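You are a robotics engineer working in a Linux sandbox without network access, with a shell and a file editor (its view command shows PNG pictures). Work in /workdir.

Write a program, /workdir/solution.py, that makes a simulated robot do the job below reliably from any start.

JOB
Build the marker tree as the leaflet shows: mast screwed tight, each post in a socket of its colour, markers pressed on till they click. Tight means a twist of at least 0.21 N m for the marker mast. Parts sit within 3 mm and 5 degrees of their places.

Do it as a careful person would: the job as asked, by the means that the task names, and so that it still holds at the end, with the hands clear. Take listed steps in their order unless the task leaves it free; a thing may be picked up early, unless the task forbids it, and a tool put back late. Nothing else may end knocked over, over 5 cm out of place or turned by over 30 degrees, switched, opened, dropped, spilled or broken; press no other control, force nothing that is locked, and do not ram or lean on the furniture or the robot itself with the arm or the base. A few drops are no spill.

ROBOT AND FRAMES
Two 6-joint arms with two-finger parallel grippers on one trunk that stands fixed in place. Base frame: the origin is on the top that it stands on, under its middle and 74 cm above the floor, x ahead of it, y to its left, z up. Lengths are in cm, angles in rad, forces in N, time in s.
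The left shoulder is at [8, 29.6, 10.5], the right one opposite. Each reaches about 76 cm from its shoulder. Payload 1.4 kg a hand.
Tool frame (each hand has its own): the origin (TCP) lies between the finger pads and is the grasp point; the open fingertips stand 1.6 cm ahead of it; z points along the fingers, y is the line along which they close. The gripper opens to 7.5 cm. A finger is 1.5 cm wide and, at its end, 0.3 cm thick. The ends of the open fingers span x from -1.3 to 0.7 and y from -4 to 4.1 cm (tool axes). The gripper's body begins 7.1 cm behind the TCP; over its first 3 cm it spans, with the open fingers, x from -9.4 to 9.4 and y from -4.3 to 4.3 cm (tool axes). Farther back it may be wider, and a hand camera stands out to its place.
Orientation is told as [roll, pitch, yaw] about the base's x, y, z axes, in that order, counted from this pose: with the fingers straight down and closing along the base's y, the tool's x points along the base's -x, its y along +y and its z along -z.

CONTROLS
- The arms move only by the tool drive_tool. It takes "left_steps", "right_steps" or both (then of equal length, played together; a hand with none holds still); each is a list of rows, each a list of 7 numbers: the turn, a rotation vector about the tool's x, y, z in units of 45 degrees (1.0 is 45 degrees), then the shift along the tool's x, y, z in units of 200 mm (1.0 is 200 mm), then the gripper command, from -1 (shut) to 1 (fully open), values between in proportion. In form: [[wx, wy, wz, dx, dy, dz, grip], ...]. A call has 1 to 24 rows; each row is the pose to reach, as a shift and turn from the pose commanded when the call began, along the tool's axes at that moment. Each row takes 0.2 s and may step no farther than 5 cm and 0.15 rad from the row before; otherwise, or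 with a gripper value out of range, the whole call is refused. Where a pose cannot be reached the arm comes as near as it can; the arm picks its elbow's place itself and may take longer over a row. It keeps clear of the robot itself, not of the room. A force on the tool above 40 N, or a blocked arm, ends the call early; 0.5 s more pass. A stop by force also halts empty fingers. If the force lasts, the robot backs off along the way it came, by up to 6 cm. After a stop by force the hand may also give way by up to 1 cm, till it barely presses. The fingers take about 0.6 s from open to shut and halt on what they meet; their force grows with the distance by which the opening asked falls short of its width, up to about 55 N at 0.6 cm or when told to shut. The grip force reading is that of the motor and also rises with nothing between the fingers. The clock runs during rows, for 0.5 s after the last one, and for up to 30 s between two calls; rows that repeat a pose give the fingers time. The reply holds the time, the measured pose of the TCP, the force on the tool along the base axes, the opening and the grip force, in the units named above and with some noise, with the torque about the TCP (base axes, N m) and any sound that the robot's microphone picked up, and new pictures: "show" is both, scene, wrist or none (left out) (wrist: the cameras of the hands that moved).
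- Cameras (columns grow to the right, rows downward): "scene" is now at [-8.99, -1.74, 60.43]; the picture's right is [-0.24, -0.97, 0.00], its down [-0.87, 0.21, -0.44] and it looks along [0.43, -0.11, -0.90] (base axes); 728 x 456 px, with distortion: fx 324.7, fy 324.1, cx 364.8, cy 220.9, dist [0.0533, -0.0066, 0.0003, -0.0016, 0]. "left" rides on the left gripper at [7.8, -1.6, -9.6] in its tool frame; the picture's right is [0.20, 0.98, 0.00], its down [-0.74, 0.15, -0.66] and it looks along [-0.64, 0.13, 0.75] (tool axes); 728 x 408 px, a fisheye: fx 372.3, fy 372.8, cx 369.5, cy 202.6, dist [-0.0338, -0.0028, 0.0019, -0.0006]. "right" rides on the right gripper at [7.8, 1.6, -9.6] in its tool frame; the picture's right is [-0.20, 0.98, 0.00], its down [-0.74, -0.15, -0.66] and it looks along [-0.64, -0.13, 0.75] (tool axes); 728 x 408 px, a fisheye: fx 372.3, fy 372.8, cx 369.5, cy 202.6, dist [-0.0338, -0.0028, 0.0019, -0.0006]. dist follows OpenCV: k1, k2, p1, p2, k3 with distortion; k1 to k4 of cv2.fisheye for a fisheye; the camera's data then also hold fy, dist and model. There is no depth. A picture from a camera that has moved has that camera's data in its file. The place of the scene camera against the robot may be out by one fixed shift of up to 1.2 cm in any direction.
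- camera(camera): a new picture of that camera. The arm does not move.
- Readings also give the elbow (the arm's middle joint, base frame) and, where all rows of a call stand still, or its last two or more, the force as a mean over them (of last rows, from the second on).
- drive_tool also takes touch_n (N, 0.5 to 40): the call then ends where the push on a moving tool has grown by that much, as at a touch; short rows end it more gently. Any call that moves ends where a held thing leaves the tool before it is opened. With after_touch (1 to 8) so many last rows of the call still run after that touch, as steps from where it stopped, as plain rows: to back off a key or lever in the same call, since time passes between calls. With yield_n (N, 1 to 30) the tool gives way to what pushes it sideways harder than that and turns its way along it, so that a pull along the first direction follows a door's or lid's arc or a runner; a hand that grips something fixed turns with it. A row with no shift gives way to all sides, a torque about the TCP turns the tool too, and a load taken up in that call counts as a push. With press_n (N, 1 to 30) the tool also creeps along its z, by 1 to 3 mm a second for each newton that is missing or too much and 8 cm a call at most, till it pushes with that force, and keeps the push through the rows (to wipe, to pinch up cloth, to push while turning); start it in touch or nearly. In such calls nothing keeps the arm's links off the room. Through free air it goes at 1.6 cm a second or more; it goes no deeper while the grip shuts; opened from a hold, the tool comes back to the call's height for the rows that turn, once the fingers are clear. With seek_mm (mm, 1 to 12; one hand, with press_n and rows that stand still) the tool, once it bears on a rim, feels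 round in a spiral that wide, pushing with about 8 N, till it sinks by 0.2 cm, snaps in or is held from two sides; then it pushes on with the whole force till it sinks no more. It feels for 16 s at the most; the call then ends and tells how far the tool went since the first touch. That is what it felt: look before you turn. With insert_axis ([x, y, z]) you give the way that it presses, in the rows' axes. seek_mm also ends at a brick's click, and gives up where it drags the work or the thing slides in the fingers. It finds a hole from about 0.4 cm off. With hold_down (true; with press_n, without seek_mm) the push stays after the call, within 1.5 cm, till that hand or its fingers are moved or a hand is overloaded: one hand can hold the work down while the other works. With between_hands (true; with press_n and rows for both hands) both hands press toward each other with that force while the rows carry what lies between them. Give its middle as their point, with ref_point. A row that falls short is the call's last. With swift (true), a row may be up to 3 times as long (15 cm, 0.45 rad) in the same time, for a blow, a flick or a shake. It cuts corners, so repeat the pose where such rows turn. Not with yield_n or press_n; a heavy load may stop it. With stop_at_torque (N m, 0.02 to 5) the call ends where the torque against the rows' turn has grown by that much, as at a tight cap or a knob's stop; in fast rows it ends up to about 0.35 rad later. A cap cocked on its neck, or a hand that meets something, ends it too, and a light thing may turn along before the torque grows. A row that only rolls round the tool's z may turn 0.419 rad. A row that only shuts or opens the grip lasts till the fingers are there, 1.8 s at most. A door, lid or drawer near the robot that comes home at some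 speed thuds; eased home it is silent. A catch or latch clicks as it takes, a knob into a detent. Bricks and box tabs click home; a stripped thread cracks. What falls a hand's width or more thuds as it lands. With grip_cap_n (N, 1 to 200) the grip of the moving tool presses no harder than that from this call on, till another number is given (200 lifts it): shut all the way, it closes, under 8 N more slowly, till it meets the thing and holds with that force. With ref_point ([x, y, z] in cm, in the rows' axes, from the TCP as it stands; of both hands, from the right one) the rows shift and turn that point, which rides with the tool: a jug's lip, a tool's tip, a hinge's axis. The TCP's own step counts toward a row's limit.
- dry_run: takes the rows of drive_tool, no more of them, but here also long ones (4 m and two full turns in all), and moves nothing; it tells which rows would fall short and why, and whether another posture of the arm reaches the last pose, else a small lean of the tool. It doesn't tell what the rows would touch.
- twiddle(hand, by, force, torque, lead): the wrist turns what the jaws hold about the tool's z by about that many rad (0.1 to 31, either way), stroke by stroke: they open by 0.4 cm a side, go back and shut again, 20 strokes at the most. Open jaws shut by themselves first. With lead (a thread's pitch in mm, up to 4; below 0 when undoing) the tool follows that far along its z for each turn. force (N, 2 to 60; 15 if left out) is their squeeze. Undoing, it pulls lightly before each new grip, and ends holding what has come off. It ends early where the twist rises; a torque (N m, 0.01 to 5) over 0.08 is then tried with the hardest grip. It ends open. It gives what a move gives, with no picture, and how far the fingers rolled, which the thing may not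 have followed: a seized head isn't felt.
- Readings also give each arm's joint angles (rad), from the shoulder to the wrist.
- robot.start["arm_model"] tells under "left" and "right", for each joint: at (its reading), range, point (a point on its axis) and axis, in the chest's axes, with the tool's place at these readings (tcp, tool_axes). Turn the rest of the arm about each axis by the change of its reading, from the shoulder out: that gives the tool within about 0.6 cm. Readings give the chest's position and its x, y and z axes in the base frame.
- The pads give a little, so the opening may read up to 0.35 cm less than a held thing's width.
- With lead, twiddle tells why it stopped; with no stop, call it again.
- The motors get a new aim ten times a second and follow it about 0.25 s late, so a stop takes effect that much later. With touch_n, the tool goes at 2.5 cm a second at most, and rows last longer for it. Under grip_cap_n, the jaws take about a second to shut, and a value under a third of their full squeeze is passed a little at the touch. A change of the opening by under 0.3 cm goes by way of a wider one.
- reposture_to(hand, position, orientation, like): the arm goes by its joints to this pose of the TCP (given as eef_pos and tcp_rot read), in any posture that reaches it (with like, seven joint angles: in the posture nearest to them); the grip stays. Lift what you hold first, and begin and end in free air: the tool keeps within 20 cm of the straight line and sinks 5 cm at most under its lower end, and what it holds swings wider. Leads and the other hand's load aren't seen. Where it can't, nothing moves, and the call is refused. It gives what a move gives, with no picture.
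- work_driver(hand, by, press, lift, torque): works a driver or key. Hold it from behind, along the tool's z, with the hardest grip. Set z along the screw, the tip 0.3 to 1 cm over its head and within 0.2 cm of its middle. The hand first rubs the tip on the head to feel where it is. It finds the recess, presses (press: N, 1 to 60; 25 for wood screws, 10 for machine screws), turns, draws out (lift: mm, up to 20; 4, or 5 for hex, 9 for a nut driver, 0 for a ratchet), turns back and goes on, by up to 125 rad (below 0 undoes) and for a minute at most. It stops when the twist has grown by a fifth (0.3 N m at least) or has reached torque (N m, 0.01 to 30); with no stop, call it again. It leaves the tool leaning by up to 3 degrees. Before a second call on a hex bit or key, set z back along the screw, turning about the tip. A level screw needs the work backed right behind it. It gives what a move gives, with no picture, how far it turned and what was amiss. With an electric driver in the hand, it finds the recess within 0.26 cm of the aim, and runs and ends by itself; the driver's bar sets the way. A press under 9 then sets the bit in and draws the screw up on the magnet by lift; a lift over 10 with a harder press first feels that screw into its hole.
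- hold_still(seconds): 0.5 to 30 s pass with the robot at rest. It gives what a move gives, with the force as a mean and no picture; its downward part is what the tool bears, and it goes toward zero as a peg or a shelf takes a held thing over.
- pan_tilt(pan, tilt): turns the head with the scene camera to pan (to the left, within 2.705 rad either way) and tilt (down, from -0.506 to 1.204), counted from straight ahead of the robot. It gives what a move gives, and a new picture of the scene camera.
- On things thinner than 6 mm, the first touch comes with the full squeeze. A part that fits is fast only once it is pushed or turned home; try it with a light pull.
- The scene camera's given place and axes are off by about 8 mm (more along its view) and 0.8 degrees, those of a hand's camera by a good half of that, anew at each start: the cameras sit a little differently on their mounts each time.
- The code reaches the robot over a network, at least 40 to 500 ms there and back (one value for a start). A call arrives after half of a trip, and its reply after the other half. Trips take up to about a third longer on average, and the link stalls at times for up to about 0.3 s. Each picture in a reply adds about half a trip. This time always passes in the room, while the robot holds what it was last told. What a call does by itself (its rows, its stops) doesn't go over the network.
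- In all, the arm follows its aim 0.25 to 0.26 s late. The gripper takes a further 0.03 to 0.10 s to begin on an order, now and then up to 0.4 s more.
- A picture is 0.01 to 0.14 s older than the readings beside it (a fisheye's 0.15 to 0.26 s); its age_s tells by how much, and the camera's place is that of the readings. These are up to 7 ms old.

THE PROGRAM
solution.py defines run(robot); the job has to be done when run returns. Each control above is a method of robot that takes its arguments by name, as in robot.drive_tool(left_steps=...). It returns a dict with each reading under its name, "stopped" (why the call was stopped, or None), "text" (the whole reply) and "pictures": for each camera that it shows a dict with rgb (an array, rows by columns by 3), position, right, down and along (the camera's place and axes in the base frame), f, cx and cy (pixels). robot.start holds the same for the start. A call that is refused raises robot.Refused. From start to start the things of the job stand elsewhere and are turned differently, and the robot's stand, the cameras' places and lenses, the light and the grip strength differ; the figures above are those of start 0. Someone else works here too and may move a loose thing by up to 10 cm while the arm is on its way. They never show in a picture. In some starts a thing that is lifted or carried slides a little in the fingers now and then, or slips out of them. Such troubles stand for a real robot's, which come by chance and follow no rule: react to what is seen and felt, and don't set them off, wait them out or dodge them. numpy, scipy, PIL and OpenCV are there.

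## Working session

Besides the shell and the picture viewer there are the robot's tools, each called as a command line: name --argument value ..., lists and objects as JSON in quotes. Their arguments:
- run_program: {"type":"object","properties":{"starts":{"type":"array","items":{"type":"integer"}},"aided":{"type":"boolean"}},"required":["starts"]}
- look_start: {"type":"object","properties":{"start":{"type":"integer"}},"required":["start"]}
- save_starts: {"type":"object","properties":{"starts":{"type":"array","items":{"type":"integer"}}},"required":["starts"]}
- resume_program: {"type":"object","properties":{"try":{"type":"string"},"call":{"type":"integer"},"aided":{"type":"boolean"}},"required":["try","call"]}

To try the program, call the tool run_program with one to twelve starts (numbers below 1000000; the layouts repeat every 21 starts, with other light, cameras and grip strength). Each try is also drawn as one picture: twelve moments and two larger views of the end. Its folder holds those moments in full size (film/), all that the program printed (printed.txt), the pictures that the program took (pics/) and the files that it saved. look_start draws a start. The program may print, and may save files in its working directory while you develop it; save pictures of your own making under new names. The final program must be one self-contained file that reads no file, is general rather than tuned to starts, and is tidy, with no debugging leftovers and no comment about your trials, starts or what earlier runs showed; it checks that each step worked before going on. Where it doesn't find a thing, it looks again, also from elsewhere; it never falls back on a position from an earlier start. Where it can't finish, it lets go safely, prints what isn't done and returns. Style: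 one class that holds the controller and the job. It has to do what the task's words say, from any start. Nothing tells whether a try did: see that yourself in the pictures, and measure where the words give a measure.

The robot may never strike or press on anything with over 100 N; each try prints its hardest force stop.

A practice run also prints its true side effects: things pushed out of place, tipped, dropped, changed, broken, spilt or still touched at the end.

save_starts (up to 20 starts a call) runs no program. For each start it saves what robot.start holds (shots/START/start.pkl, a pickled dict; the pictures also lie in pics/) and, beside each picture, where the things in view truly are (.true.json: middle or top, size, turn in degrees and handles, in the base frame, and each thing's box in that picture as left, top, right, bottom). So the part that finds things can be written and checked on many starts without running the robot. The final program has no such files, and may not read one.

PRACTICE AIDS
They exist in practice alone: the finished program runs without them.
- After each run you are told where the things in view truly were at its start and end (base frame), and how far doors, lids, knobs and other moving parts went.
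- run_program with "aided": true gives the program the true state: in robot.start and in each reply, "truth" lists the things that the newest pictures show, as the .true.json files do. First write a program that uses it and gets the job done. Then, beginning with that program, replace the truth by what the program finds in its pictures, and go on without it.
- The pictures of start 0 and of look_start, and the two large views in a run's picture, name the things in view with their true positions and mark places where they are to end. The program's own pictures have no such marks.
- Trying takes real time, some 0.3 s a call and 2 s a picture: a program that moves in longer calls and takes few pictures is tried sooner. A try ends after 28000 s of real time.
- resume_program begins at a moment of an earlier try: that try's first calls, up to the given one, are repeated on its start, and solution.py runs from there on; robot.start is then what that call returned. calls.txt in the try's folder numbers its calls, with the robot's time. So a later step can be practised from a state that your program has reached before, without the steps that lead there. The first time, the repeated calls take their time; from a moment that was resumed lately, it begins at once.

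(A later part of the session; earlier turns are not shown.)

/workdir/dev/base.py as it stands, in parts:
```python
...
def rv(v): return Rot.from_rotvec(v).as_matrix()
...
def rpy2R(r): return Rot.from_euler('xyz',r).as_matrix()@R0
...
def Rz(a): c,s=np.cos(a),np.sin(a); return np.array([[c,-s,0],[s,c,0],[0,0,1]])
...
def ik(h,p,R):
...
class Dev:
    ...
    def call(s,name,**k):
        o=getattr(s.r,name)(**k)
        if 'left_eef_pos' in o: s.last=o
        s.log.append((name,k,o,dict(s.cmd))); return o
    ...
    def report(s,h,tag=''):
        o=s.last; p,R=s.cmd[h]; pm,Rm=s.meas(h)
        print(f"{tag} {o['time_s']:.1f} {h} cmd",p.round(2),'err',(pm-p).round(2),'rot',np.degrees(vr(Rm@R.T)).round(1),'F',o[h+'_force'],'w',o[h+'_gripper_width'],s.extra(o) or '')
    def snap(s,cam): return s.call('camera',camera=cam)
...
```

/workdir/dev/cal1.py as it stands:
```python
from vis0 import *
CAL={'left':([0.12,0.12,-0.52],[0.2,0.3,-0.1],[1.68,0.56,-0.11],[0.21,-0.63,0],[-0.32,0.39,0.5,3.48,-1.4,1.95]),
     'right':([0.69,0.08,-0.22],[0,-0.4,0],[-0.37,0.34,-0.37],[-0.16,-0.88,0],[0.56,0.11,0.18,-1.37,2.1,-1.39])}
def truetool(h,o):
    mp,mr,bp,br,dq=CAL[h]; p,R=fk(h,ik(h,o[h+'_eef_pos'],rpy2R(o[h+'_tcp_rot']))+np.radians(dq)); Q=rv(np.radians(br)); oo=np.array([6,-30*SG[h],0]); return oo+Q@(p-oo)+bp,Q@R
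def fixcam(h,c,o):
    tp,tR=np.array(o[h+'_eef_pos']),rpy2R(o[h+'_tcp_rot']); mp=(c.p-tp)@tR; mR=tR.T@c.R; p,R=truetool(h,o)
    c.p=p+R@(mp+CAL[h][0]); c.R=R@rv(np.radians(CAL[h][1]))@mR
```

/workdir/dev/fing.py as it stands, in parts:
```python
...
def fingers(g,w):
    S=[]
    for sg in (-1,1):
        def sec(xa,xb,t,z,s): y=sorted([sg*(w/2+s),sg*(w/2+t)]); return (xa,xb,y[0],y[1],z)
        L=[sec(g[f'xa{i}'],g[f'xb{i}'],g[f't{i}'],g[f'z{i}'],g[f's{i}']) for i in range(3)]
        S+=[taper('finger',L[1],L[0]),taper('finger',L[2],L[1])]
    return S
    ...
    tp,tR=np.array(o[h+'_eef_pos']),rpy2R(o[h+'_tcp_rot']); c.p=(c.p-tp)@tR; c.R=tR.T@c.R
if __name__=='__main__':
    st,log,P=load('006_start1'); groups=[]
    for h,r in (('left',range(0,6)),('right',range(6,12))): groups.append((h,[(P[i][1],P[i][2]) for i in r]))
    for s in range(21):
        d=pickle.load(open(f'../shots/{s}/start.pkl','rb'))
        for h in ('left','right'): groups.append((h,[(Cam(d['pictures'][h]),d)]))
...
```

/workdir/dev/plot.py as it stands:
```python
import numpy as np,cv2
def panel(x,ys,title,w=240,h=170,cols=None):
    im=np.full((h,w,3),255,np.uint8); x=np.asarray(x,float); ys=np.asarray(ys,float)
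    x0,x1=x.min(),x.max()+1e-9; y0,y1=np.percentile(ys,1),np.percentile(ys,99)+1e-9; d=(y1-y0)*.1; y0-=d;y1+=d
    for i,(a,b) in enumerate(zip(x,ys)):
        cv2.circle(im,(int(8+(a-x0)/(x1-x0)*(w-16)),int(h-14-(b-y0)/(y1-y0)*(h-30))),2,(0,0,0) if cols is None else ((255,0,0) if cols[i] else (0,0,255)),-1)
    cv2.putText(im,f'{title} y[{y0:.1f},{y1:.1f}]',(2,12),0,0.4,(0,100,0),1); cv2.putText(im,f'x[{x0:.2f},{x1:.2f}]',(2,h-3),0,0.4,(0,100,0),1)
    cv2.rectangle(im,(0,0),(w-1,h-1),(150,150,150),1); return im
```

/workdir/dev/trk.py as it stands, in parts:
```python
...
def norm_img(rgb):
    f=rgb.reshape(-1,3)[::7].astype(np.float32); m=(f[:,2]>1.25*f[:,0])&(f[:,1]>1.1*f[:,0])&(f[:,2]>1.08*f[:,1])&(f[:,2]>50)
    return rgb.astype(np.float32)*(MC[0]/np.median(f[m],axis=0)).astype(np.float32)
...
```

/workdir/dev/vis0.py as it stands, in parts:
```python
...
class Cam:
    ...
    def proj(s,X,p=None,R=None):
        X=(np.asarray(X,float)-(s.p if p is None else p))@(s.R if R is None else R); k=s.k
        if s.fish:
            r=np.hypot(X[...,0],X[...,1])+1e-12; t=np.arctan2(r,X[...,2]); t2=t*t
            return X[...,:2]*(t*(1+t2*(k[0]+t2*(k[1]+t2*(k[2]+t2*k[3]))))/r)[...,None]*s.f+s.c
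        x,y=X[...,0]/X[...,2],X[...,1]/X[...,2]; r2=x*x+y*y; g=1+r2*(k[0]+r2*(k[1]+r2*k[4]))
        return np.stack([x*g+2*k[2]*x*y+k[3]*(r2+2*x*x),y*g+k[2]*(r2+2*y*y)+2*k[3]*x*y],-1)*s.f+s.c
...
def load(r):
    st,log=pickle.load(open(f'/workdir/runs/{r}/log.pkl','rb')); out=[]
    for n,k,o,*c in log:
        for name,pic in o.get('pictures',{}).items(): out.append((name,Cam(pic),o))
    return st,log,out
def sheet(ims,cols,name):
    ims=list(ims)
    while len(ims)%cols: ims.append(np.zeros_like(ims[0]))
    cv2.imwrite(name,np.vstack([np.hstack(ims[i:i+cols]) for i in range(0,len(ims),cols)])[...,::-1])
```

View /workdir/start0/pics/000_scene.png

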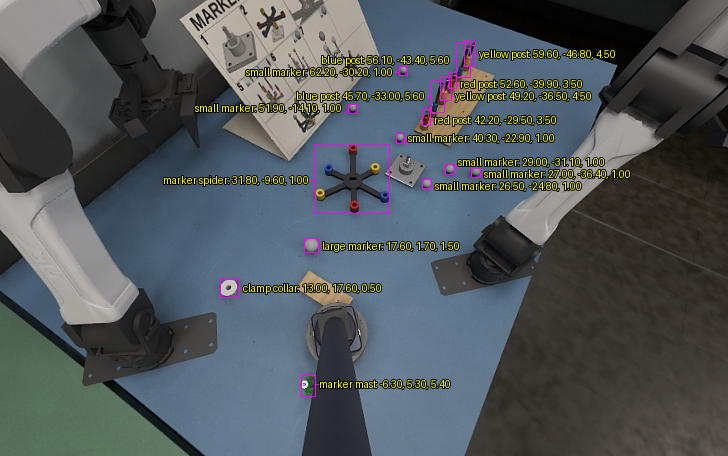

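View /workdir/dev/leaf.png

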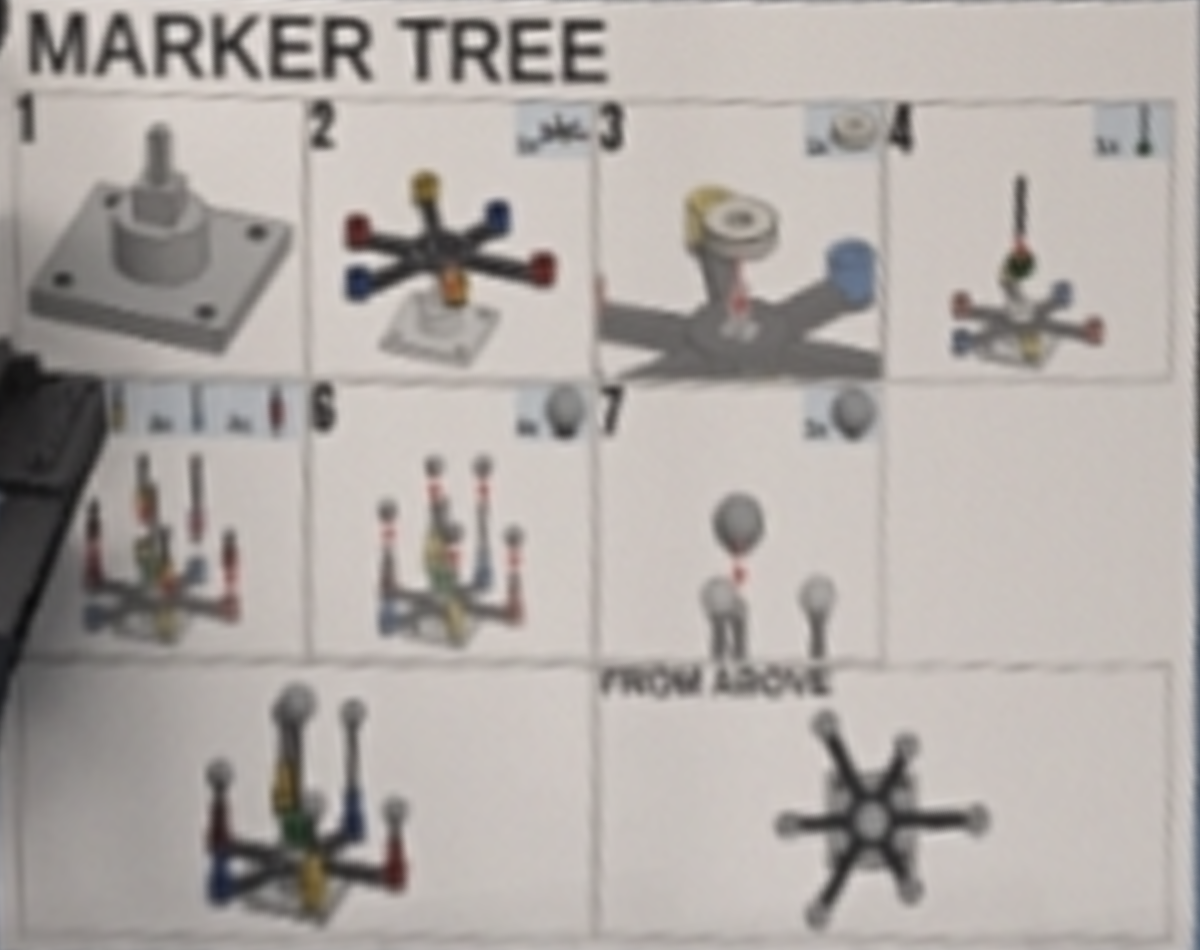

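```bash
cd /workdir/dev; cat > lay.py <<'E'
from vis0 import *
import json
def truth(s):
    T={}
    for c in ('scene','left','right'):
        for t in json.load(open(f'/workdir/shots/{s}/pics/000_{c}.true.json'))['things']: T[(t['name'],tuple(t['centre']))]=t
    return list(T.values())
if __name__=='__main__':
  ims=[]
  for s in range(21):
    T=truth(s); P=[t for t in T if 'post' in t['name']]; d=pickle.load(open(f'../shots/{s}/start.pkl','rb'))
    print(s,len(T),sorted(set(t['name'] for t in T)-{'red post','blue post','yellow post','small marker','large marker','marker mast','clamp collar','marker spider'}),[t['size'] for t in T if 'spider' in t['name']],[t['yaw'] for t in P][:1],[(t['name'][0],t['centre'][:2]) for t in P if t['name'][0]=='r'])
    ims.append(cv2.resize(d['pictures']['scene']['rgb'],None,fx=.55,fy=.55,interpolation=cv2.INTER_AREA)); cv2.putText(ims[-1],str(s),(5,240),0,.8,(255,255,0),2)
  sheet(ims[1:],4,'a.png')
E
rm -f a.png; python lay.py
```

```text
0 16 [] [[16.9, 15.6, 1.9]] [-45.0] [('r', [42.2, -29.5]), ('r', [52.6, -39.9])]
1 16 [] [[16.9, 15.6, 1.9]] [-90.0] [('r', [29.0, -20.7]), ('r', [29.0, -35.4])]
2 15 ['leaflet'] [[16.9, 15.6, 1.9]] [-45.0] [('r', [42.2, -29.5]), ('r', [52.6, -39.9])]
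3 16 ['leaflet'] [[16.9, 15.6, 1.9]] [-135.0] [('r', [20.0, 7.2]), ('r', [9.6, -3.1])]
4 16 [] [[16.9, 15.6, 1.9]] [-90.0] [('r', [24.0, -15.7]), ('r', [24.0, -30.4])]
5 16 ['leaflet'] [[16.9, 15.6, 1.9]] [-90.0] [('r', [29.0, -30.7]), ('r', [29.0, -45.4])]
6 16 [] [[16.9, 15.6, 1.9]] [-90.0] [('r', [29.0, -0.7]), ('r', [29.0, -15.4])]
7 16 [] [[16.9, 15.6, 1.9]] [-90.0] [('r', [29.0, -20.7]), ('r', [29.0, -35.4])]
8 16 [] [[16.9, 15.6, 1.9]] [-90.0] [('r', [29.0, -0.7]), ('r', [29.0, -15.4])]
9 16 [] [[16.9, 15.6, 1.9]] [-90.0] [('r', [29.0, -30.7]), ('r', [29.0, -45.4])]
10 16 [] [[16.9, 15.6, 1.9]] [-90.0] [('r', [29.0, -0.7]), ('r', [29.0, -15.4])]
11 16 [] [[16.9, 15.6, 1.9]] [-45.0] [('r', [42.2, -29.5]), ('r', [52.6, -39.9])]
12 16 [] [[16.9, 15.6, 1.9]] [-90.0] [('r', [29.0, -0.7]), ('r', [29.0, -15.4])]
13 16 [] [[16.9, 15.6, 1.9]] [-45.0] [('r', [42.2, -29.5]), ('r', [52.6, -39.9])]
14 16 [] [[16.9, 15.6, 1.9]] [-45.0] [('r', [42.2, -29.5]), ('r', [52.6, -39.9])]
15 16 ['leaflet'] [[16.9, 15.6, 1.9]] [-135.0] [('r', [20.0, 7.2]), ('r', [9.6, -3.1])]
16 16 ['leaflet'] [[16.9, 15.6, 1.9]] [-90.0] [('r', [24.0, -35.7]), ('r', [24.0, -50.4])]
17 16 [] [[16.9, 15.6, 1.9]] [-45.0] [('r', [42.2, -29.5]), ('r', [52.6, -39.9])]
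18 16 [] [[16.9, 15.6, 1.9]] [-90.0] [('r', [29.0, -30.7]), ('r', [29.0, -45.4])]
19 16 [] [[16.9, 15.6, 1.9]] [-90.0] [('r', [24.0, -35.7]), ('r', [24.0, -50.4])]
20 16 [] [[16.9, 15.6, 1.9]] [-135.0] [('r', [20.0, 7.2]), ('r', [9.6, -3.1])]
```

View /workdir/dev/a.png

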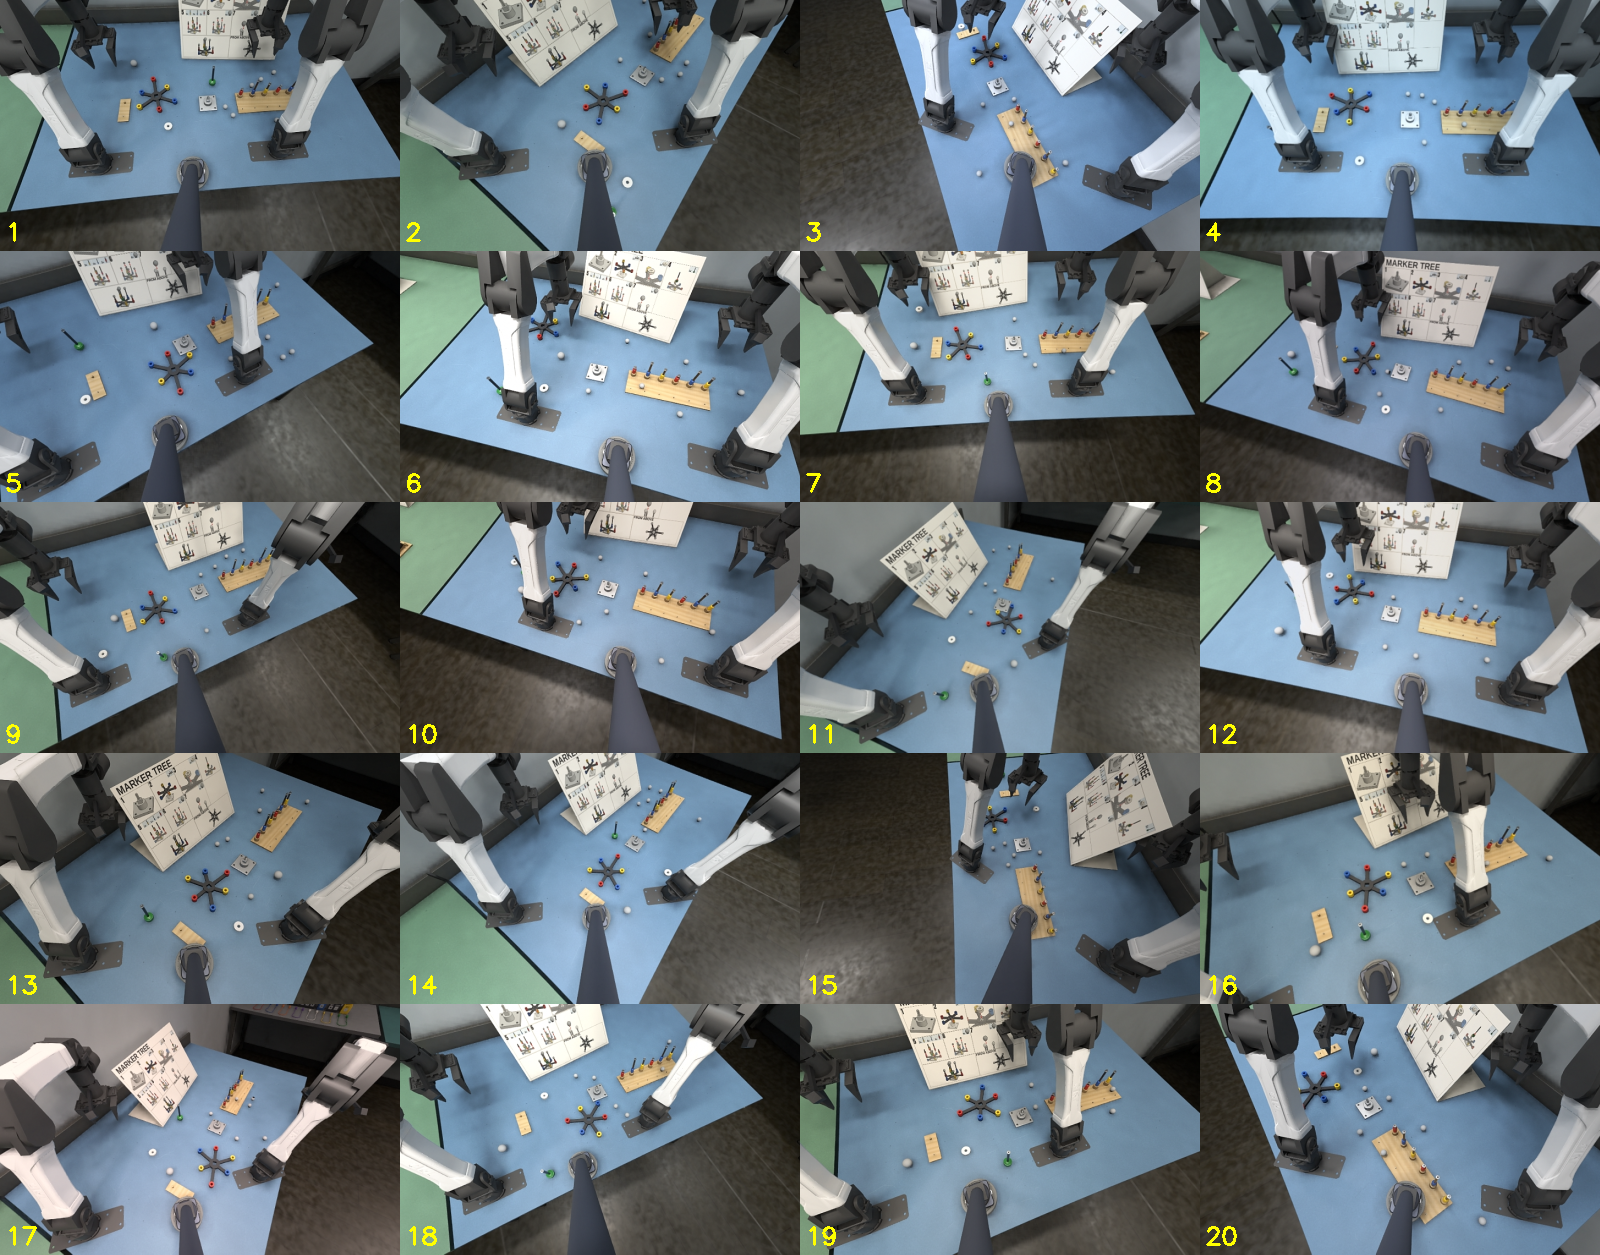

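```bash
cd /workdir/dev; cat > t.py <<'E'
from lay import *
from cal1 import fixcam
for s in (2,3,5,15,16):
    T=truth(s); r=[t for t in T if t['name']=='red post']; a=np.radians(r[0]['yaw']); o=np.array(r[0]['centre'])*[1,1,0]
    for t in T:
        if t['name']=='leaflet': print(s,{k:v for k,v in t.items() if k!='box'},((np.array(t['centre'])-o)@Rz(a)).round(1),t['yaw']-r[0]['yaw'])
st,log,P=load('005_start1'); ims=[]
for X,half,k in (((26,-27,0.6),130,0),((26,25,.6),130,0),((31.52,12.95,1.1),65,0),((26.8,-7.46,3),65,0),((17.9,8.2,.8),43,0),((36.5,-10.3,1.5),65,0)):
    L=[]
    for h,c,o in P:
        if h=='scene': continue
        c=Cam(c.pic); fixcam(h,c,o); uv=c.proj(X)
        if 130<uv[0]<600 and 50<uv[1]<330 and not(240<uv[0]<520 and 150<uv[1]) and (X-c.p)@c.R[:,2]>0: L.append((np.linalg.norm(X-c.p),uv,c))
    L.sort(key=lambda a:a[0]); d,uv,c=L[k]; print(X,d)
    ims.append(cv2.resize(cv2.getRectSubPix(c.rgb,(2*half,2*half),tuple(map(float,uv))),(440,440),interpolation=cv2.INTER_CUBIC))
sheet(ims,3,'a.png')
E
rm -f a.png; python t.py
```

```text
2 {'name': 'leaflet', 'centre': [52.1, 5.5, 13.3], 'size': [42.0, 19.3, 26.5], 'yaw': -52.0, 'tilt': 0, 'foot_top_z': [0.0, 26.5]} [-17.7  31.7  13.3] -7.0
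3 {'name': 'leaflet', 'centre': [53.6, 1.8, 13.3], 'size': [42.0, 19.3, 26.5], 'yaw': -133.0, 'tilt': 0, 'foot_top_z': [0.0, 26.5]} [-19.9  27.6  13.3] 2.0
5 {'name': 'leaflet', 'centre': [59.6, -16.8, 13.3], 'size': [42.0, 19.3, 26.5], 'yaw': -101.0, 'tilt': 0, 'foot_top_z': [0.0, 26.5]} [-13.9  30.6  13.3] -11.0
15 {'name': 'leaflet', 'centre': [54.4, -1.9, 13.3], 'size': [42.0, 19.3, 26.5], 'yaw': -150.0, 'tilt': 0, 'foot_top_z': [0.0, 26.5]} [-17.9  30.8  13.3] -15.0
16 {'name': 'leaflet', 'centre': [53.7, -33.9, 13.3], 'size': [42.0, 19.3, 26.5], 'yaw': -84.0, 'tilt': 0, 'foot_top_z': [0.0, 26.5]} [-1.8 29.7 13.3] 6.0
(26, -27, 0.6) 24.968653723347142
(26, 25, 0.6) 31.681974231637362
(31.52, 12.95, 1.1) 25.571069723938034
(26.8, -7.46, 3) 23.467564051106574
(17.9, 8.2, 0.8) 25.63254313671458
(36.5, -10.3, 1.5) 25.982588927170056
```

View /workdir/dev/a.png

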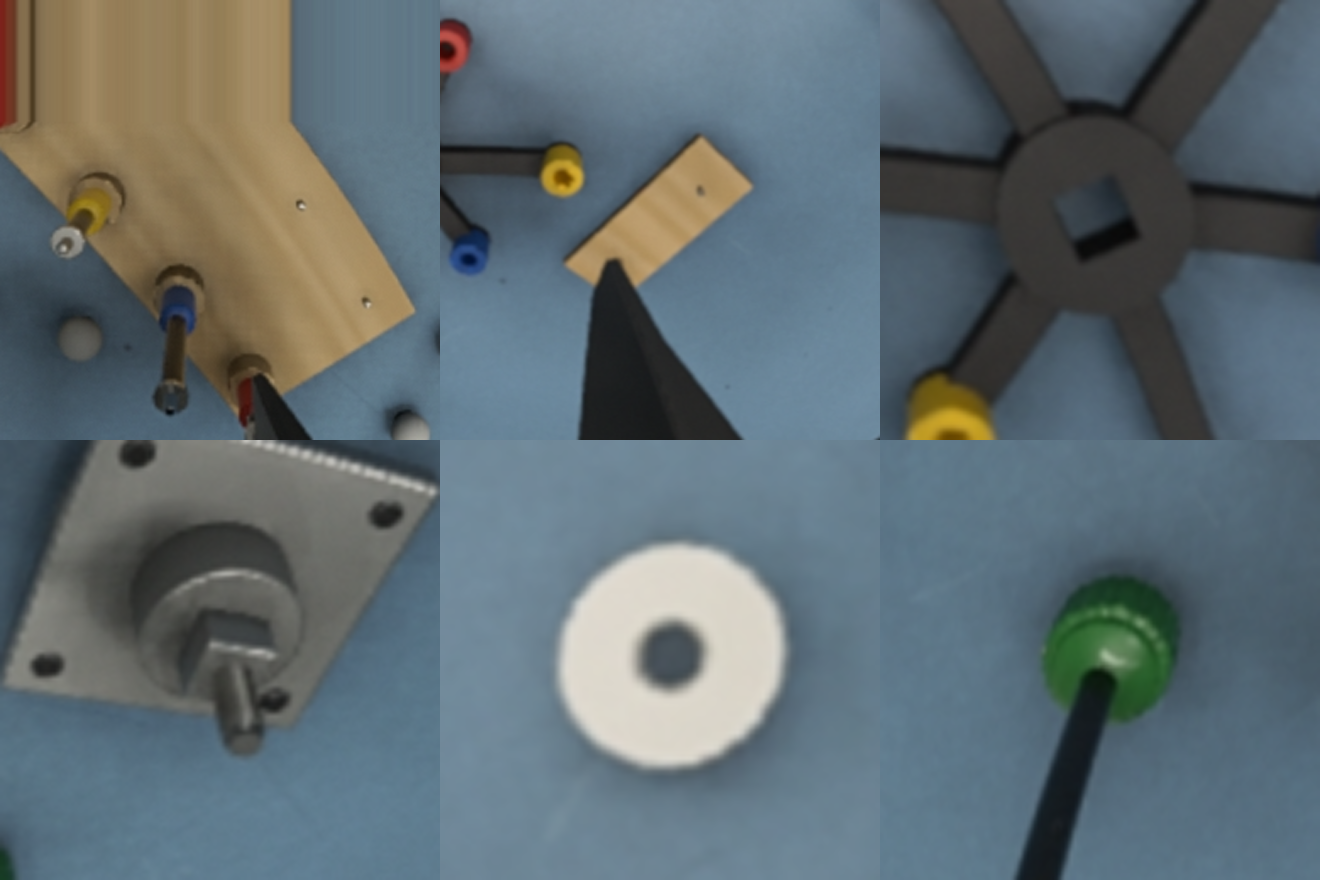

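```bash
cd /workdir/dev; OMP_NUM_THREADS=1 python err2.py 2>&1 | grep -A1 ' gbB'; cat > t.py <<'E'
from trk import *
from cal1 import fixcam
st,log,P=load('005_start1')
# ortho mosaic at z=0.6 of rack/block and far edge
xs=np.arange(15,80,0.1); ys=np.arange(35,-55,-0.1); acc=[]
X=np.stack(list(np.meshgrid(ys,xs[::-1]))[::-1]+[np.full((len(xs),len(ys)),0.6)],-1)
for h,c,o in P[::2]:
    if h=='scene': continue
    fixcam(h,c,o); uv=c.proj(X).astype(np.float32); im=cv2.remap(norm_img(c.rgb),uv[...,0],uv[...,1],cv2.INTER_LINEAR,borderValue=(np.nan,)*3)
    im[((X-c.p)@c.R[:,2]<0)|((uv[...,1]>150)&(abs(uv[...,0]-365)<40+(uv[...,1]-150)*1.2))|(uv[...,1]>330)]=np.nan; acc.append(im.astype(np.float16))
m=np.nan_to_num(np.vstack([np.nanmedian(np.array([a[i:i+50] for a in acc],np.float32),0) for i in range(0,len(xs),50)])).clip(0,255).astype(np.uint8)
for x in range(20,80,10): cv2.putText(m,str(x),(0,int((80-x)*10)),0,.4,(255,0,255)); m[int((80-x)*10)-1,::6]=(255,0,255)
for y in range(-50,35,10): cv2.putText(m,str(y),(int((35-y)*10),645),0,.4,(255,0,255)); m[::6,int((35-y)*10)]=(255,0,255)
cv2.imwrite('a.png',cv2.resize(m,None,fx=1.4,fy=1.4)[...,::-1])
st,log,P=load('006_start1'); print([(i,h) for i,(h,c,o) in enumerate(P)][12:])
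E
rm -f a.png; OMP_NUM_THREADS=1 python t.py 2>&1 | tail -3
```

```text
start1 l gbB rms [0.05 0.03 0.03 0.1  0.08 0.07] mount [ 0.13  0.14 -0.52] [ 0.2  0.4 -0.1] base [ 1.78  0.4  -0.22] [-0.22 -0.91  0.  ] 
        dq [-0.28  0.65  0.57  3.5  -1.42  1.97  0.45 -0.16  1.19  0.72 -0.09 -0.05 -0.02 -0.01 -0.06 -0.04]
--
start1 r gbB rms [0.03 0.04 0.03 0.05 0.07 0.07] mount [ 0.7   0.08 -0.1 ] [-0.  -0.4 -0. ] base [-0.35  0.41  0.03] [ 0.05 -1.    0.  ] 
        dq [ 0.6   0.21  0.98 -2.09  2.18 -1.36  0.43 -0.03  0.75  0.54 -0.1   0.01 -0.01 -0.   -0.04 -0.01]
--
start22 l gbB rms [0.05 0.04 0.03 0.07 0.09 0.08] mount [ 0.07  0.19 -0.64] [-0.1 -0.6 -0.1] base [ 1.75  0.37 -0.43] [-0.16 -0.95  0.  ] 
        dq [-0.38  0.71 -0.04  3.92 -1.46  2.42  0.29 -0.    1.04  0.62 -0.11 -0.02 -0.02 -0.   -0.07 -0.03]
--
start22 r gbB rms [0.02 0.03 0.03 0.07 0.06 0.06] mount [-0.07 -0.52  0.26] [ 0.4 -0.3  0.1] base [-0.35  0.4  -0.12] [ 0.04 -1.04  0.  ] 
        dq [ 0.59  0.24  0.61 -1.71  2.16 -1.36  0.38 -0.08  0.58  0.59 -0.1  -0.01 -0.02 -0.03 -0.05 -0.01]
[(12, 'left'), (13, 'left'), (14, 'left'), (15, 'left'), (16, 'left'), (17, 'left'), (18, 'left'), (19, 'left'), (20, 'left'), (21, 'left')]
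```

View /workdir/dev/a.png

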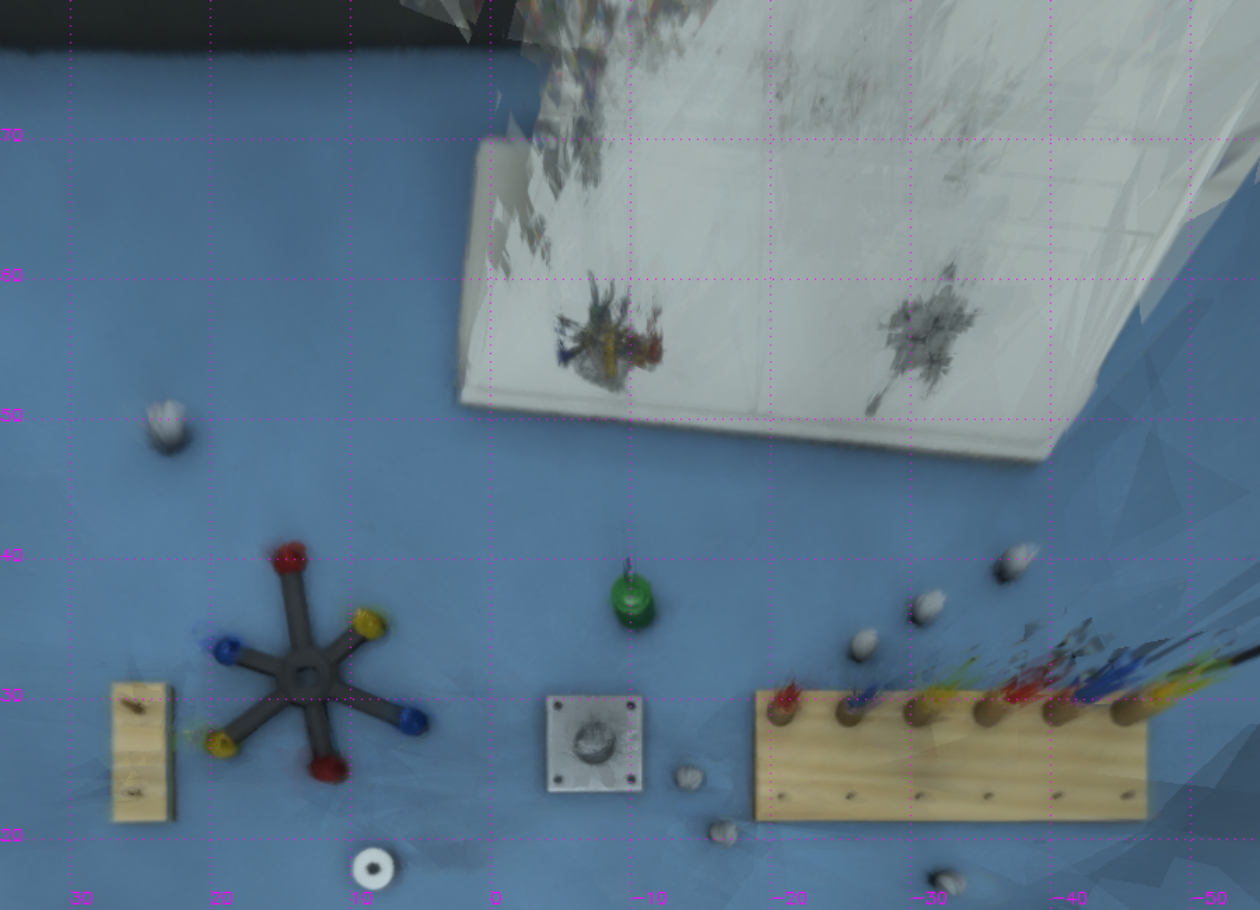

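```bash
cd /workdir/dev; cat > t.py <<'E'
from vis0 import *
for run in ('005_start1','005_start22','006_start1','007_start1'):
    st,log,P=load(run)
    for h in ('left','right'):
        prev=None; D=[]
        for n,k,o,c in log:
            if h+'_eef_pos' not in o: continue
            q=ik(h,o[h+'_eef_pos'],rpy2R(o[h+'_tcp_rot'])); qc=ik(h,*c[h])
            if prev is not None and qc is not None and n=='drive_tool' and h+'_steps' in k and len(k)<=2 and len(k[h+'_steps'])>1:
                rows=np.array(k[h+'_steps']); p0,Rc=prev; Q=[ik(h,p0+Rc@r[3:6]*20,Rc@rv(r[:3]*np.pi/4)) for r in rows]
                if all(x is not None for x in Q):
                    Q=np.array([ik(h,*prev)]+Q); d=np.diff(Q,axis=0); mono=(abs(d.sum(0))>0.9*abs(d).sum(0))&(abs(d.sum(0))>0.03)
                    if abs(qc-q).max()<0.05: D.append(np.r_[qc-q,np.where(mono,np.sign(d.sum(0)),0),q])
            prev=c[h]
        D=np.array(D)
        if len(D)<10: continue
        print(run,h,len(D))
        for sg in (1,-1): print('  ',sg,' '.join(f'{np.mean(D[D[:,6+j]==sg,j])*1e3:5.1f}±{np.std(D[D[:,6+j]==sg,j])*1e3:3.1f}' for j in range(6)))
E
OMP_NUM_THREADS=1 python t.py 2>&1 | grep -v Warn; cat e4.py | head -50
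```

```text
  return _methods._mean(a, axis=axis, dtype=dtype,
  ret = ret.dtype.type(ret / rcount)
  ret = _var(a, axis=axis, dtype=dtype, out=out, ddof=ddof,
  arrmean = um.true_divide(arrmean, div, out=arrmean,
  ret = ret.dtype.type(ret / rcount)
005_start1 left 48
   1   2.5±4.2   3.7±4.9   3.5±6.0   3.4±5.6   4.4±3.1   4.7±3.8
   -1  -1.9±5.2  -3.2±3.9  -2.8±7.9  -2.6±4.0  -3.9±3.0  -3.8±6.6
005_start1 right 50
   1   2.1±5.0   3.8±3.9   2.5±4.0   6.7±6.8   4.5±2.3   3.2±6.7
   -1  -4.4±5.4  -2.6±4.1  -6.1±6.0  -3.2±3.8  -5.5±2.8  -3.9±5.1
005_start22 left 48
   1   1.7±1.7   4.7±4.1   3.7±3.1   5.8±4.4   4.7±2.5   3.4±1.9
   -1  -2.7±1.7  -4.3±3.0  -5.0±5.1  -3.9±3.0  -4.7±1.5  -4.3±3.4
005_start22 right 50
   1   1.7±2.1   4.7±3.4   4.2±2.5   4.1±3.0   4.6±2.4   2.9±3.4
   -1  -2.5±3.2  -3.5±2.2  -4.9±5.0  -4.7±4.3  -5.1±2.9  -4.0±2.5
006_start1 left 19
   1   1.6±12.1   8.9±3.2   4.5±4.4   4.3±9.3  -6.9±7.7  -1.2±7.9
   -1  -1.4±2.7  -0.1±4.3  -9.2±9.0  -8.2±4.8  -1.1±2.5  -0.4±4.5
006_start1 right 13
   1  -7.7±0.0   8.6±3.2  -6.8±0.0  13.6±0.0   nan±nan   0.0±2.6
   -1  -2.8±0.0   nan±nan -12.2±0.0   nan±nan   nan±nan  -4.2±2.7
007_start1 left 66
   1   2.7±2.6   6.5±5.3   4.2±3.3 -10.1±15.4   4.9±1.8   4.3±3.0
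   -1  -1.6±2.8   3.3±3.8   nan±nan -11.8±3.8  -5.1±3.0  -2.6±3.1
def run(robot):
    d=Dev(robot); h='left'; rng=np.random.default_rng(0)
    def err():
        q=d.q(h); qc=ik(h,*d.cmd[h]); return q-qc
    try:
        for lean,yaw in ((12,0),(30,50)):
            d.repo(h,[35,36,10],pose(yaw,lean)); d.line(h,[35,36,3.5],pose(yaw,lean),grip=-1,hold=3)
            for z in (2.5,2,1.5,1,0.5,0,-0.5,-1,-1.5,-0.5,0.5,1.5,2.5,3.5):
                o=d.line(h,[35,36,z],pose(yaw,lean),hold=3); q=d.q(h)
                print('A',lean,z,d.meas(h)[0],(err()*1000).round(0),o[h+'_force'],o[h+'_torque'],(jac(h,q).T@np.r_[o[h+'_force'],o[h+'_torque']]).round(2))
            o=d.line(h,[35,36,0.5],pose(yaw,lean),step=0.3,touch_n=3); print(d.meas(h)[0],o[h+'_force'],d.extra(o))
            R=d.cmd[h][1]
            o=d.rows(h,[d.cmd[h]]*10,press_n=10,insert_axis=[float(x) for x in R.T@[0,0,-1]]); print(d.meas(h)[0],o[h+'_force'],d.extra(o),o['time_s'])
            o=d.call('hold_still',seconds=1); print(d.meas(h)[0],o[h+'_force'])
            d.line(h,d.cmd[h][0]+[0,0,6],R); d.report(h)
        d.repo(h,[33,30,10],pose(0,12))
        for mode in ('ramp','slow','dither','dither2','long'):
            E=[]
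            for i in range(10):
                p=np.array([32,30,8])+rng.uniform(-4,4,3)*[1,1,.3]; R=pose(rng.uniform(-30,30),12); q=ik(h,p,R)
                p0,Rc=d.cmd[h]; w=vr(Rc.T@R); ps=[(p0+(p+[0,0,2]-p0)*k/9,Rc@rv(w*k/9)) for k in range(1,10)]
                if mode=='ramp': ps+=[(p,R)]*2
                if mode=='slow': ps+=[(p+[0,0,2*k/14],R) for k in range(13,-1,-1)]
                if mode=='long': ps+=[(p,R)]*14
                if mode=='dither': ps+=[(p,R)]+[fk(h,q+a*np.array([1,1,-1,1,1,1])) for a in 0.02*(-1)**np.arange(12)*np.linspace(1,0,12)]
                if mode=='dither2': ps+=[(p,R)]+[fk(h,q+a*np.array([1,1,-1,1,1,1])) for a in 0.014*np.array([1,1,-1,-1]*3+[1,1])*np.linspace(1,0,14)]
                d.rows(h,ps); E.append(np.r_[(d.meas(h)[0]-p)*10,err()*1000])
            print(mode,np.mean(E,0).round(1),np.std(E,0).round(1))
    finally:
        d.save()
```

```bash
mkdir -p /workdir/dev/src; cd /workdir/dev/src; cat > 10_geometry.py <<'E'
"""Builds the marker tree with two arms, their hand cameras and the scene camera.

Lengths are in cm, angles in rad, forces in N, and poses are 4x4 matrices. One Kalman filter holds
the errors of both arms, the mounts of the cameras and the poses of all parts, and is fed by fitting
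the parts' outlines to the pictures. Grasps and paths are planned against that estimate.
"""
from types import SimpleNamespace as Record

import cv2
import numpy as np
from scipy.linalg import block_diag
from scipy.spatial.transform import Rotation

UP = np.array([0.0, 0.0, 1.0])
DOWN = np.diag([-1.0, 1.0, -1.0, 1.0])


# ---------------------------------------------------------------- poses

def frame(position=(0, 0, 0), turn=(0, 0, 0)):
    """Pose (or poses) from a position and a rotation vector."""
    position, turn = np.broadcast_arrays(np.asarray(position, float), np.asarray(turn, float))
    pose = np.zeros(position.shape[:-1] + (4, 4))
    rotation = Rotation.from_rotvec(turn.reshape(-1, 3).copy()).as_matrix()
    pose[..., :3, :3] = rotation.reshape(pose.shape[:-2] + (3, 3))
    pose[..., :3, 3] = position
    pose[..., 3, 3] = 1
    return pose


def spin(angle, axis=UP):
    return frame(turn=np.multiply.outer(angle, axis))


def lift(height):
    return frame(np.multiply.outer(height, UP))


def twist(pose):
    """Position and rotation vector of a pose (or poses), side by side."""
    turn = Rotation.from_matrix(pose[..., :3, :3].reshape(-1, 3, 3)).as_rotvec()
    return np.concatenate([pose[..., :3, 3], turn.reshape(pose.shape[:-2] + (3,))], -1)


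def inverse(pose):
    return np.linalg.inv(pose)


def apply(pose, points):
    return points @ np.swapaxes(pose[..., :3, :3], -1, -2) + pose[..., None, :3, 3]


def adjoint(pose):
    """Carries a small motion from the axes of a pose into those of its parent."""
    rotation = pose[:3, :3]
    return np.block([[rotation, np.cross(pose[:3, 3], rotation.T).T], [np.zeros((3, 3)), rotation]])


def norm(vectors):
    return np.linalg.norm(vectors, axis=-1)


def unit(vectors):
    return vectors / (norm(vectors)[..., None] + 1e-12)


def swing(source, target):
    """The shortest rotation that takes one direction to another."""
    axis = np.cross(source, target)
    angle = np.arctan2(norm(axis), np.sum(source * target, -1))
    return frame(turn=unit(axis + [1e-9, 0, 0]) * angle[..., None])


def tilt(pose):
    return np.arccos(np.clip(pose[2, 2], -1, 1))


def ease(count):
    """Shares of a way that start and end gently."""
    return (1 - np.cos(np.pi * np.arange(1, count + 1) / count)) / 2


# ---------------------------------------------------------------- arms

JOINT_LOW = np.array([-2.583, -1.536, 0.035, -1.536, 0.035, -2.059])
JOINT_HIGH = np.array([3.019, 2.059, 3.054, 1.536, 3.107, 2.059])
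STIFFNESS = np.array([8000, 8000, 8000, 1000, 1000, 1000])  # N cm per rad
BACKLASH = np.array([0.0017, 0, 0, 0, 0.001, 0.0004])
SAG = np.array([0.007, -0.001, 0.015, 0.0105])
WRIST_TO_TCP = np.array([4.4, 0, 16.63])


def links(side, q):
    """Poses of the six links and of the tool; side is 1 for the right arm and -1 for the left."""
    origins = [(6, -30 * side, 10.5), (2, 0, 0), (0, 0, 26.4), (-6, 0, 24.5), (0, 0, 7.4), (0, 0, 0)]
    angles = q - [0, 0, 0, 0, np.pi / 2, 0]
    poses = [np.eye(4)]
    for joint, (origin, axis) in enumerate(zip(origins, joint_axes(side))):
        poses.append(poses[-1] @ frame(origin, angles[..., joint, None] * axis))
    return poses[1:] + [poses[-1] @ frame(WRIST_TO_TCP)]


def joint_axes(side):
    return np.array([(0, 0, side), (0, 1, 0), (0, 1, 0), (0, 1, 0), (side, 0, 0), (0, 0, side)], float)


def joint_twists(side, q):
    """How each joint moves space: columns of velocity at the origin and rate of turn."""
    poses = np.array(links(side, q)[:6])
    axes = np.einsum("jab,jb->ja", poses[:, :3, :3], joint_axes(side))
    return np.hstack([np.cross(poses[:, :3, 3], axes), axes]).T


def solve_arm(side, tool):
    """Joint angles for a tool pose (or poses); NaN where it is too far."""
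    wrist = tool[..., :3, 3] - tool[..., :3, :3] @ WRIST_TO_TCP - [6, -30 * side, 10.5]
    heading = np.arctan2(wrist[..., 1], wrist[..., 0])
    rest = spin(-heading) @ tool
    pitch = np.arctan2(rest[..., 0, 2], rest[..., 2, 2]) % (2 * np.pi)
    bend = -np.arcsin(np.clip(rest[..., 1, 2], -1, 1))
    roll = np.arctan2(rest[..., 1, 0], rest[..., 1, 1])
    out = np.hypot(wrist[..., 0], wrist[..., 1]) - 2 - 7.4 * np.sin(pitch)
    high = wrist[..., 2] - 7.4 * np.cos(pitch)
    upper, lower = 26.4, np.hypot(6, 24.5)
    cosine = (out ** 2 + high ** 2 - upper ** 2 - lower ** 2) / (2 * upper * lower)
    elbow = np.arccos(np.where(abs(cosine) < 1, cosine, np.nan))
    q2 = np.arctan2(out, high) - np.arctan2(lower * np.sin(elbow), upper + lower * cosine)
    q3 = elbow + np.arctan2(6, 24.5)
    return np.stack([side * heading, q2, q3, pitch - q2 - q3, np.pi / 2 + side * bend, side * roll], -1)


def error_terms(q):
    """Maps six joint offsets, four sags and six passing errors to the errors of the joints."""
    pitch = np.cumsum(q[..., 1:4], -1) - [0, 0.24, 0]
    load = np.concatenate([np.sin(pitch), np.cos(q[..., 4:5])], -1)
    same = np.broadcast_to(np.eye(6), q.shape[:-1] + (6, 6))
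    return np.concatenate([same, np.eye(6)[:, 1:5] * load[..., None, :], same], -1)


def joint_room(q):
    """Angle left to the nearest joint limit, stretched elbow or wrist over the shoulder."""
    pitch = np.cumsum(q[..., 1:4], -1)
    out = 2 + np.sin(pitch) @ [26.4, 24.5, 7.4] - 6 * np.cos(pitch[..., 1])
    room = np.minimum(q - JOINT_LOW, JOINT_HIGH - q).min(-1)
    room = np.minimum.reduce([room, (q[..., 2] - 0.45) / 2, (out - 7) / 20, 1.3 - abs(q[..., 4] - np.pi / 2)])
    return np.nan_to_num(room, nan=-1.0)


# ---------------------------------------------------------------- solids

def cylinder(material, radius, low, high, x=0.0, y=0.0):
    return Record(kind="cylinder", material=material, radius=radius, half=(high - low) / 2,
                  centre=np.array([x, y, (low + high) / 2]))


def ball(material, radius, centre):
    return Record(kind="ball", material=material, radius=radius, centre=np.array(centre, float))


def prism(material, bottom, top, pose=np.eye(4)):
    """Convex solid between two level rectangles, each given as x0, x1, y0, y1, z."""
    corners = np.array([[(x0, y0, z), (x1, y0, z), (x1, y1, z), (x0, y1, z)] for x0, x1, y0, y1, z in (bottom, top)])
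    low, high = apply(pose, corners)
    sides = unit(np.cross(np.roll(low, -1, 0) - low, high - low))
    normals = np.vstack([sides, -pose[:3, 2], pose[:3, 2]])
    return Record(kind="prism", material=material, low=low, high=high, normals=normals,
                  offsets=np.sum(normals * np.vstack([low, low[0], high[0]]), 1))


def box(material, x0, x1, y0, y1, low, high, pose=np.eye(4)):
    return prism(material, (x0, x1, y0, y1, low), (x0, x1, y0, y1, high), pose)


def chain(start, end, count):
    """A row of beads, each given as x, y, z, radius."""
    return np.linspace(start, end, count)


def beads_of(solid):
    """Spheres that roughly make up a solid."""
    if solid.kind == "ball":
        return np.r_[solid.centre, solid.radius][None]
    if solid.kind == "cylinder":
        reach = max(solid.half - solid.radius, 0) * UP
        count = 1 + int(np.ceil(2 * reach[2] / max(solid.radius, 0.6)))
        return chain(np.r_[solid.centre - reach, solid.radius], np.r_[solid.centre + reach, solid.radius], count)
    corners = np.stack([solid.low, solid.high])
    start, end = corners[:, [0, 3]].mean((0, 1)), corners[:, [1, 2]].mean((0, 1))
    radius = norm(solid.high[3] - solid.low[0]) / 2
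    return chain(np.r_[start, radius], np.r_[end, radius], 2 + int(norm(end - start) / 1.5))


def shape(*solids):
    beads = np.vstack([beads_of(solid) for solid in solids])
    centre = (beads[:, :3].min(0) + beads[:, :3].max(0)) / 2
    return Record(solids=solids, beads=beads, centre=centre,
                  radius=np.max(norm(beads[:, :3] - centre) + 1.42 * beads[:, 3]))


def distance(solid, points):
    """Distance of points from a solid, negative inside; a little short near a prism's edges."""
    if solid.kind == "prism":
        return (points @ solid.normals.T - solid.offsets).max(-1)
    points = points - solid.centre
    if solid.kind == "ball":
        return norm(points) - solid.radius
    out, high = norm(points[..., :2]) - solid.radius, abs(points[..., 2]) - solid.half
    return np.hypot(np.maximum(out, 0), np.maximum(high, 0)) + np.minimum(np.maximum(out, high), 0)


def first_hit(solid, eye, rays):
    """How far each unit ray from eye goes before it meets a solid."""
    with np.errstate(all="ignore"):
        if solid.kind == "prism":
            slope = rays @ solid.normals.T
            cross = (solid.offsets - solid.normals @ eye) / slope
            near, far = np.where(slope < 0, cross, -np.inf).max(-1), np.where(slope >= 0, cross, np.inf).min(-1)
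        else:
            eye, axes = eye - solid.centre, 3 if solid.kind == "ball" else 2
            a, b = np.sum(rays[..., :axes] ** 2, -1), rays[..., :axes] @ eye[:axes]
            root = np.sqrt(b * b - a * (eye[:axes] @ eye[:axes] - solid.radius ** 2))
            near, far = (-b - root) / a, (root - b) / a
            if solid.kind == "cylinder":
                middle, span = -eye[2] / rays[..., 2], solid.half / abs(rays[..., 2])
                near, far = np.maximum(near, middle - span), np.minimum(far, middle + span)
        return np.where((near > 0) & (near < far), near, np.inf)


def outline(solid, eye, step):
    """Middles and vectors of short pieces of the edges that a solid may show to eye."""
    def split(length):
        count = int(np.clip(length / step, 8, 40))
        return (np.arange(count)[:, None] + 0.5) / count, count

    def segment(start, end):
        share, count = split(norm(end - start))
        return np.stack([start + share * (end - start), np.tile((end - start) / count, (count, 1))])

    def circle(centre, u, v):
        share, count = split(2 * np.pi * max(norm(u), 3 * step))
        cos, sin = np.cos(2 * np.pi * share), np.sin(2 * np.pi * share)
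        return np.stack([centre + cos * u + sin * v, (cos * v - sin * u) * 2 * np.pi / count])

    if solid.kind == "prism":
        low, high = solid.low, solid.high
        ends = zip(np.vstack([low, high, low]), np.vstack([np.roll(low, 1, 0), np.roll(high, 1, 0), high]))
        return np.hstack([segment(start, end) for start, end in ends])
    sight, radius = eye - solid.centre, solid.radius
    across = unit(np.cross(sight + [1e-6, 0, 0], UP))
    if solid.kind == "ball":
        ratio = min(radius / norm(sight), 1)
        rim = radius * np.sqrt(1 - ratio ** 2)
        return circle(solid.centre + sight * ratio ** 2, rim * across, rim * np.cross(unit(sight), across))
    toward, half = np.cross(UP, across), solid.half * UP
    pieces = [circle(solid.centre + half, radius * across, radius * toward)]
    if solid.half > 0.02:
        ratio = radius / max(norm(sight[:2]), radius)
        pieces.append(circle(solid.centre - half, radius * across, radius * toward))
        for side in (-1, 1):
            middle = solid.centre + radius * (ratio * toward + side * np.sqrt(1 - ratio ** 2) * across)
            pieces.append(segment(middle - half, middle + half))
    return np.hstack(pieces)


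E
cat > 20_models.py <<'E'
# ---------------------------------------------------------------- the things of the job

POST_LENGTH = {"red": 5.5, "yellow": 7.5, "blue": 9.7}
COLOURS = ["red", "blue", "yellow"] * 2  # round the spider and along the rack
ARM_ANGLES = np.arange(6) * np.pi / 3 + [0, 0.0375, -0.0322, 0.0525, -0.0375, 0.0307]
SOCKETS = np.c_[np.cos(ARM_ANGLES), np.sin(ARM_ANGLES)] * np.c_[[8.376, 5.993, 7.812, 6.626, 8.012, 5.781]]
CUPS = np.c_[(np.arange(6) - 2.5) * 4.9, np.zeros(6)]
PIN_LENGTH = 0.72


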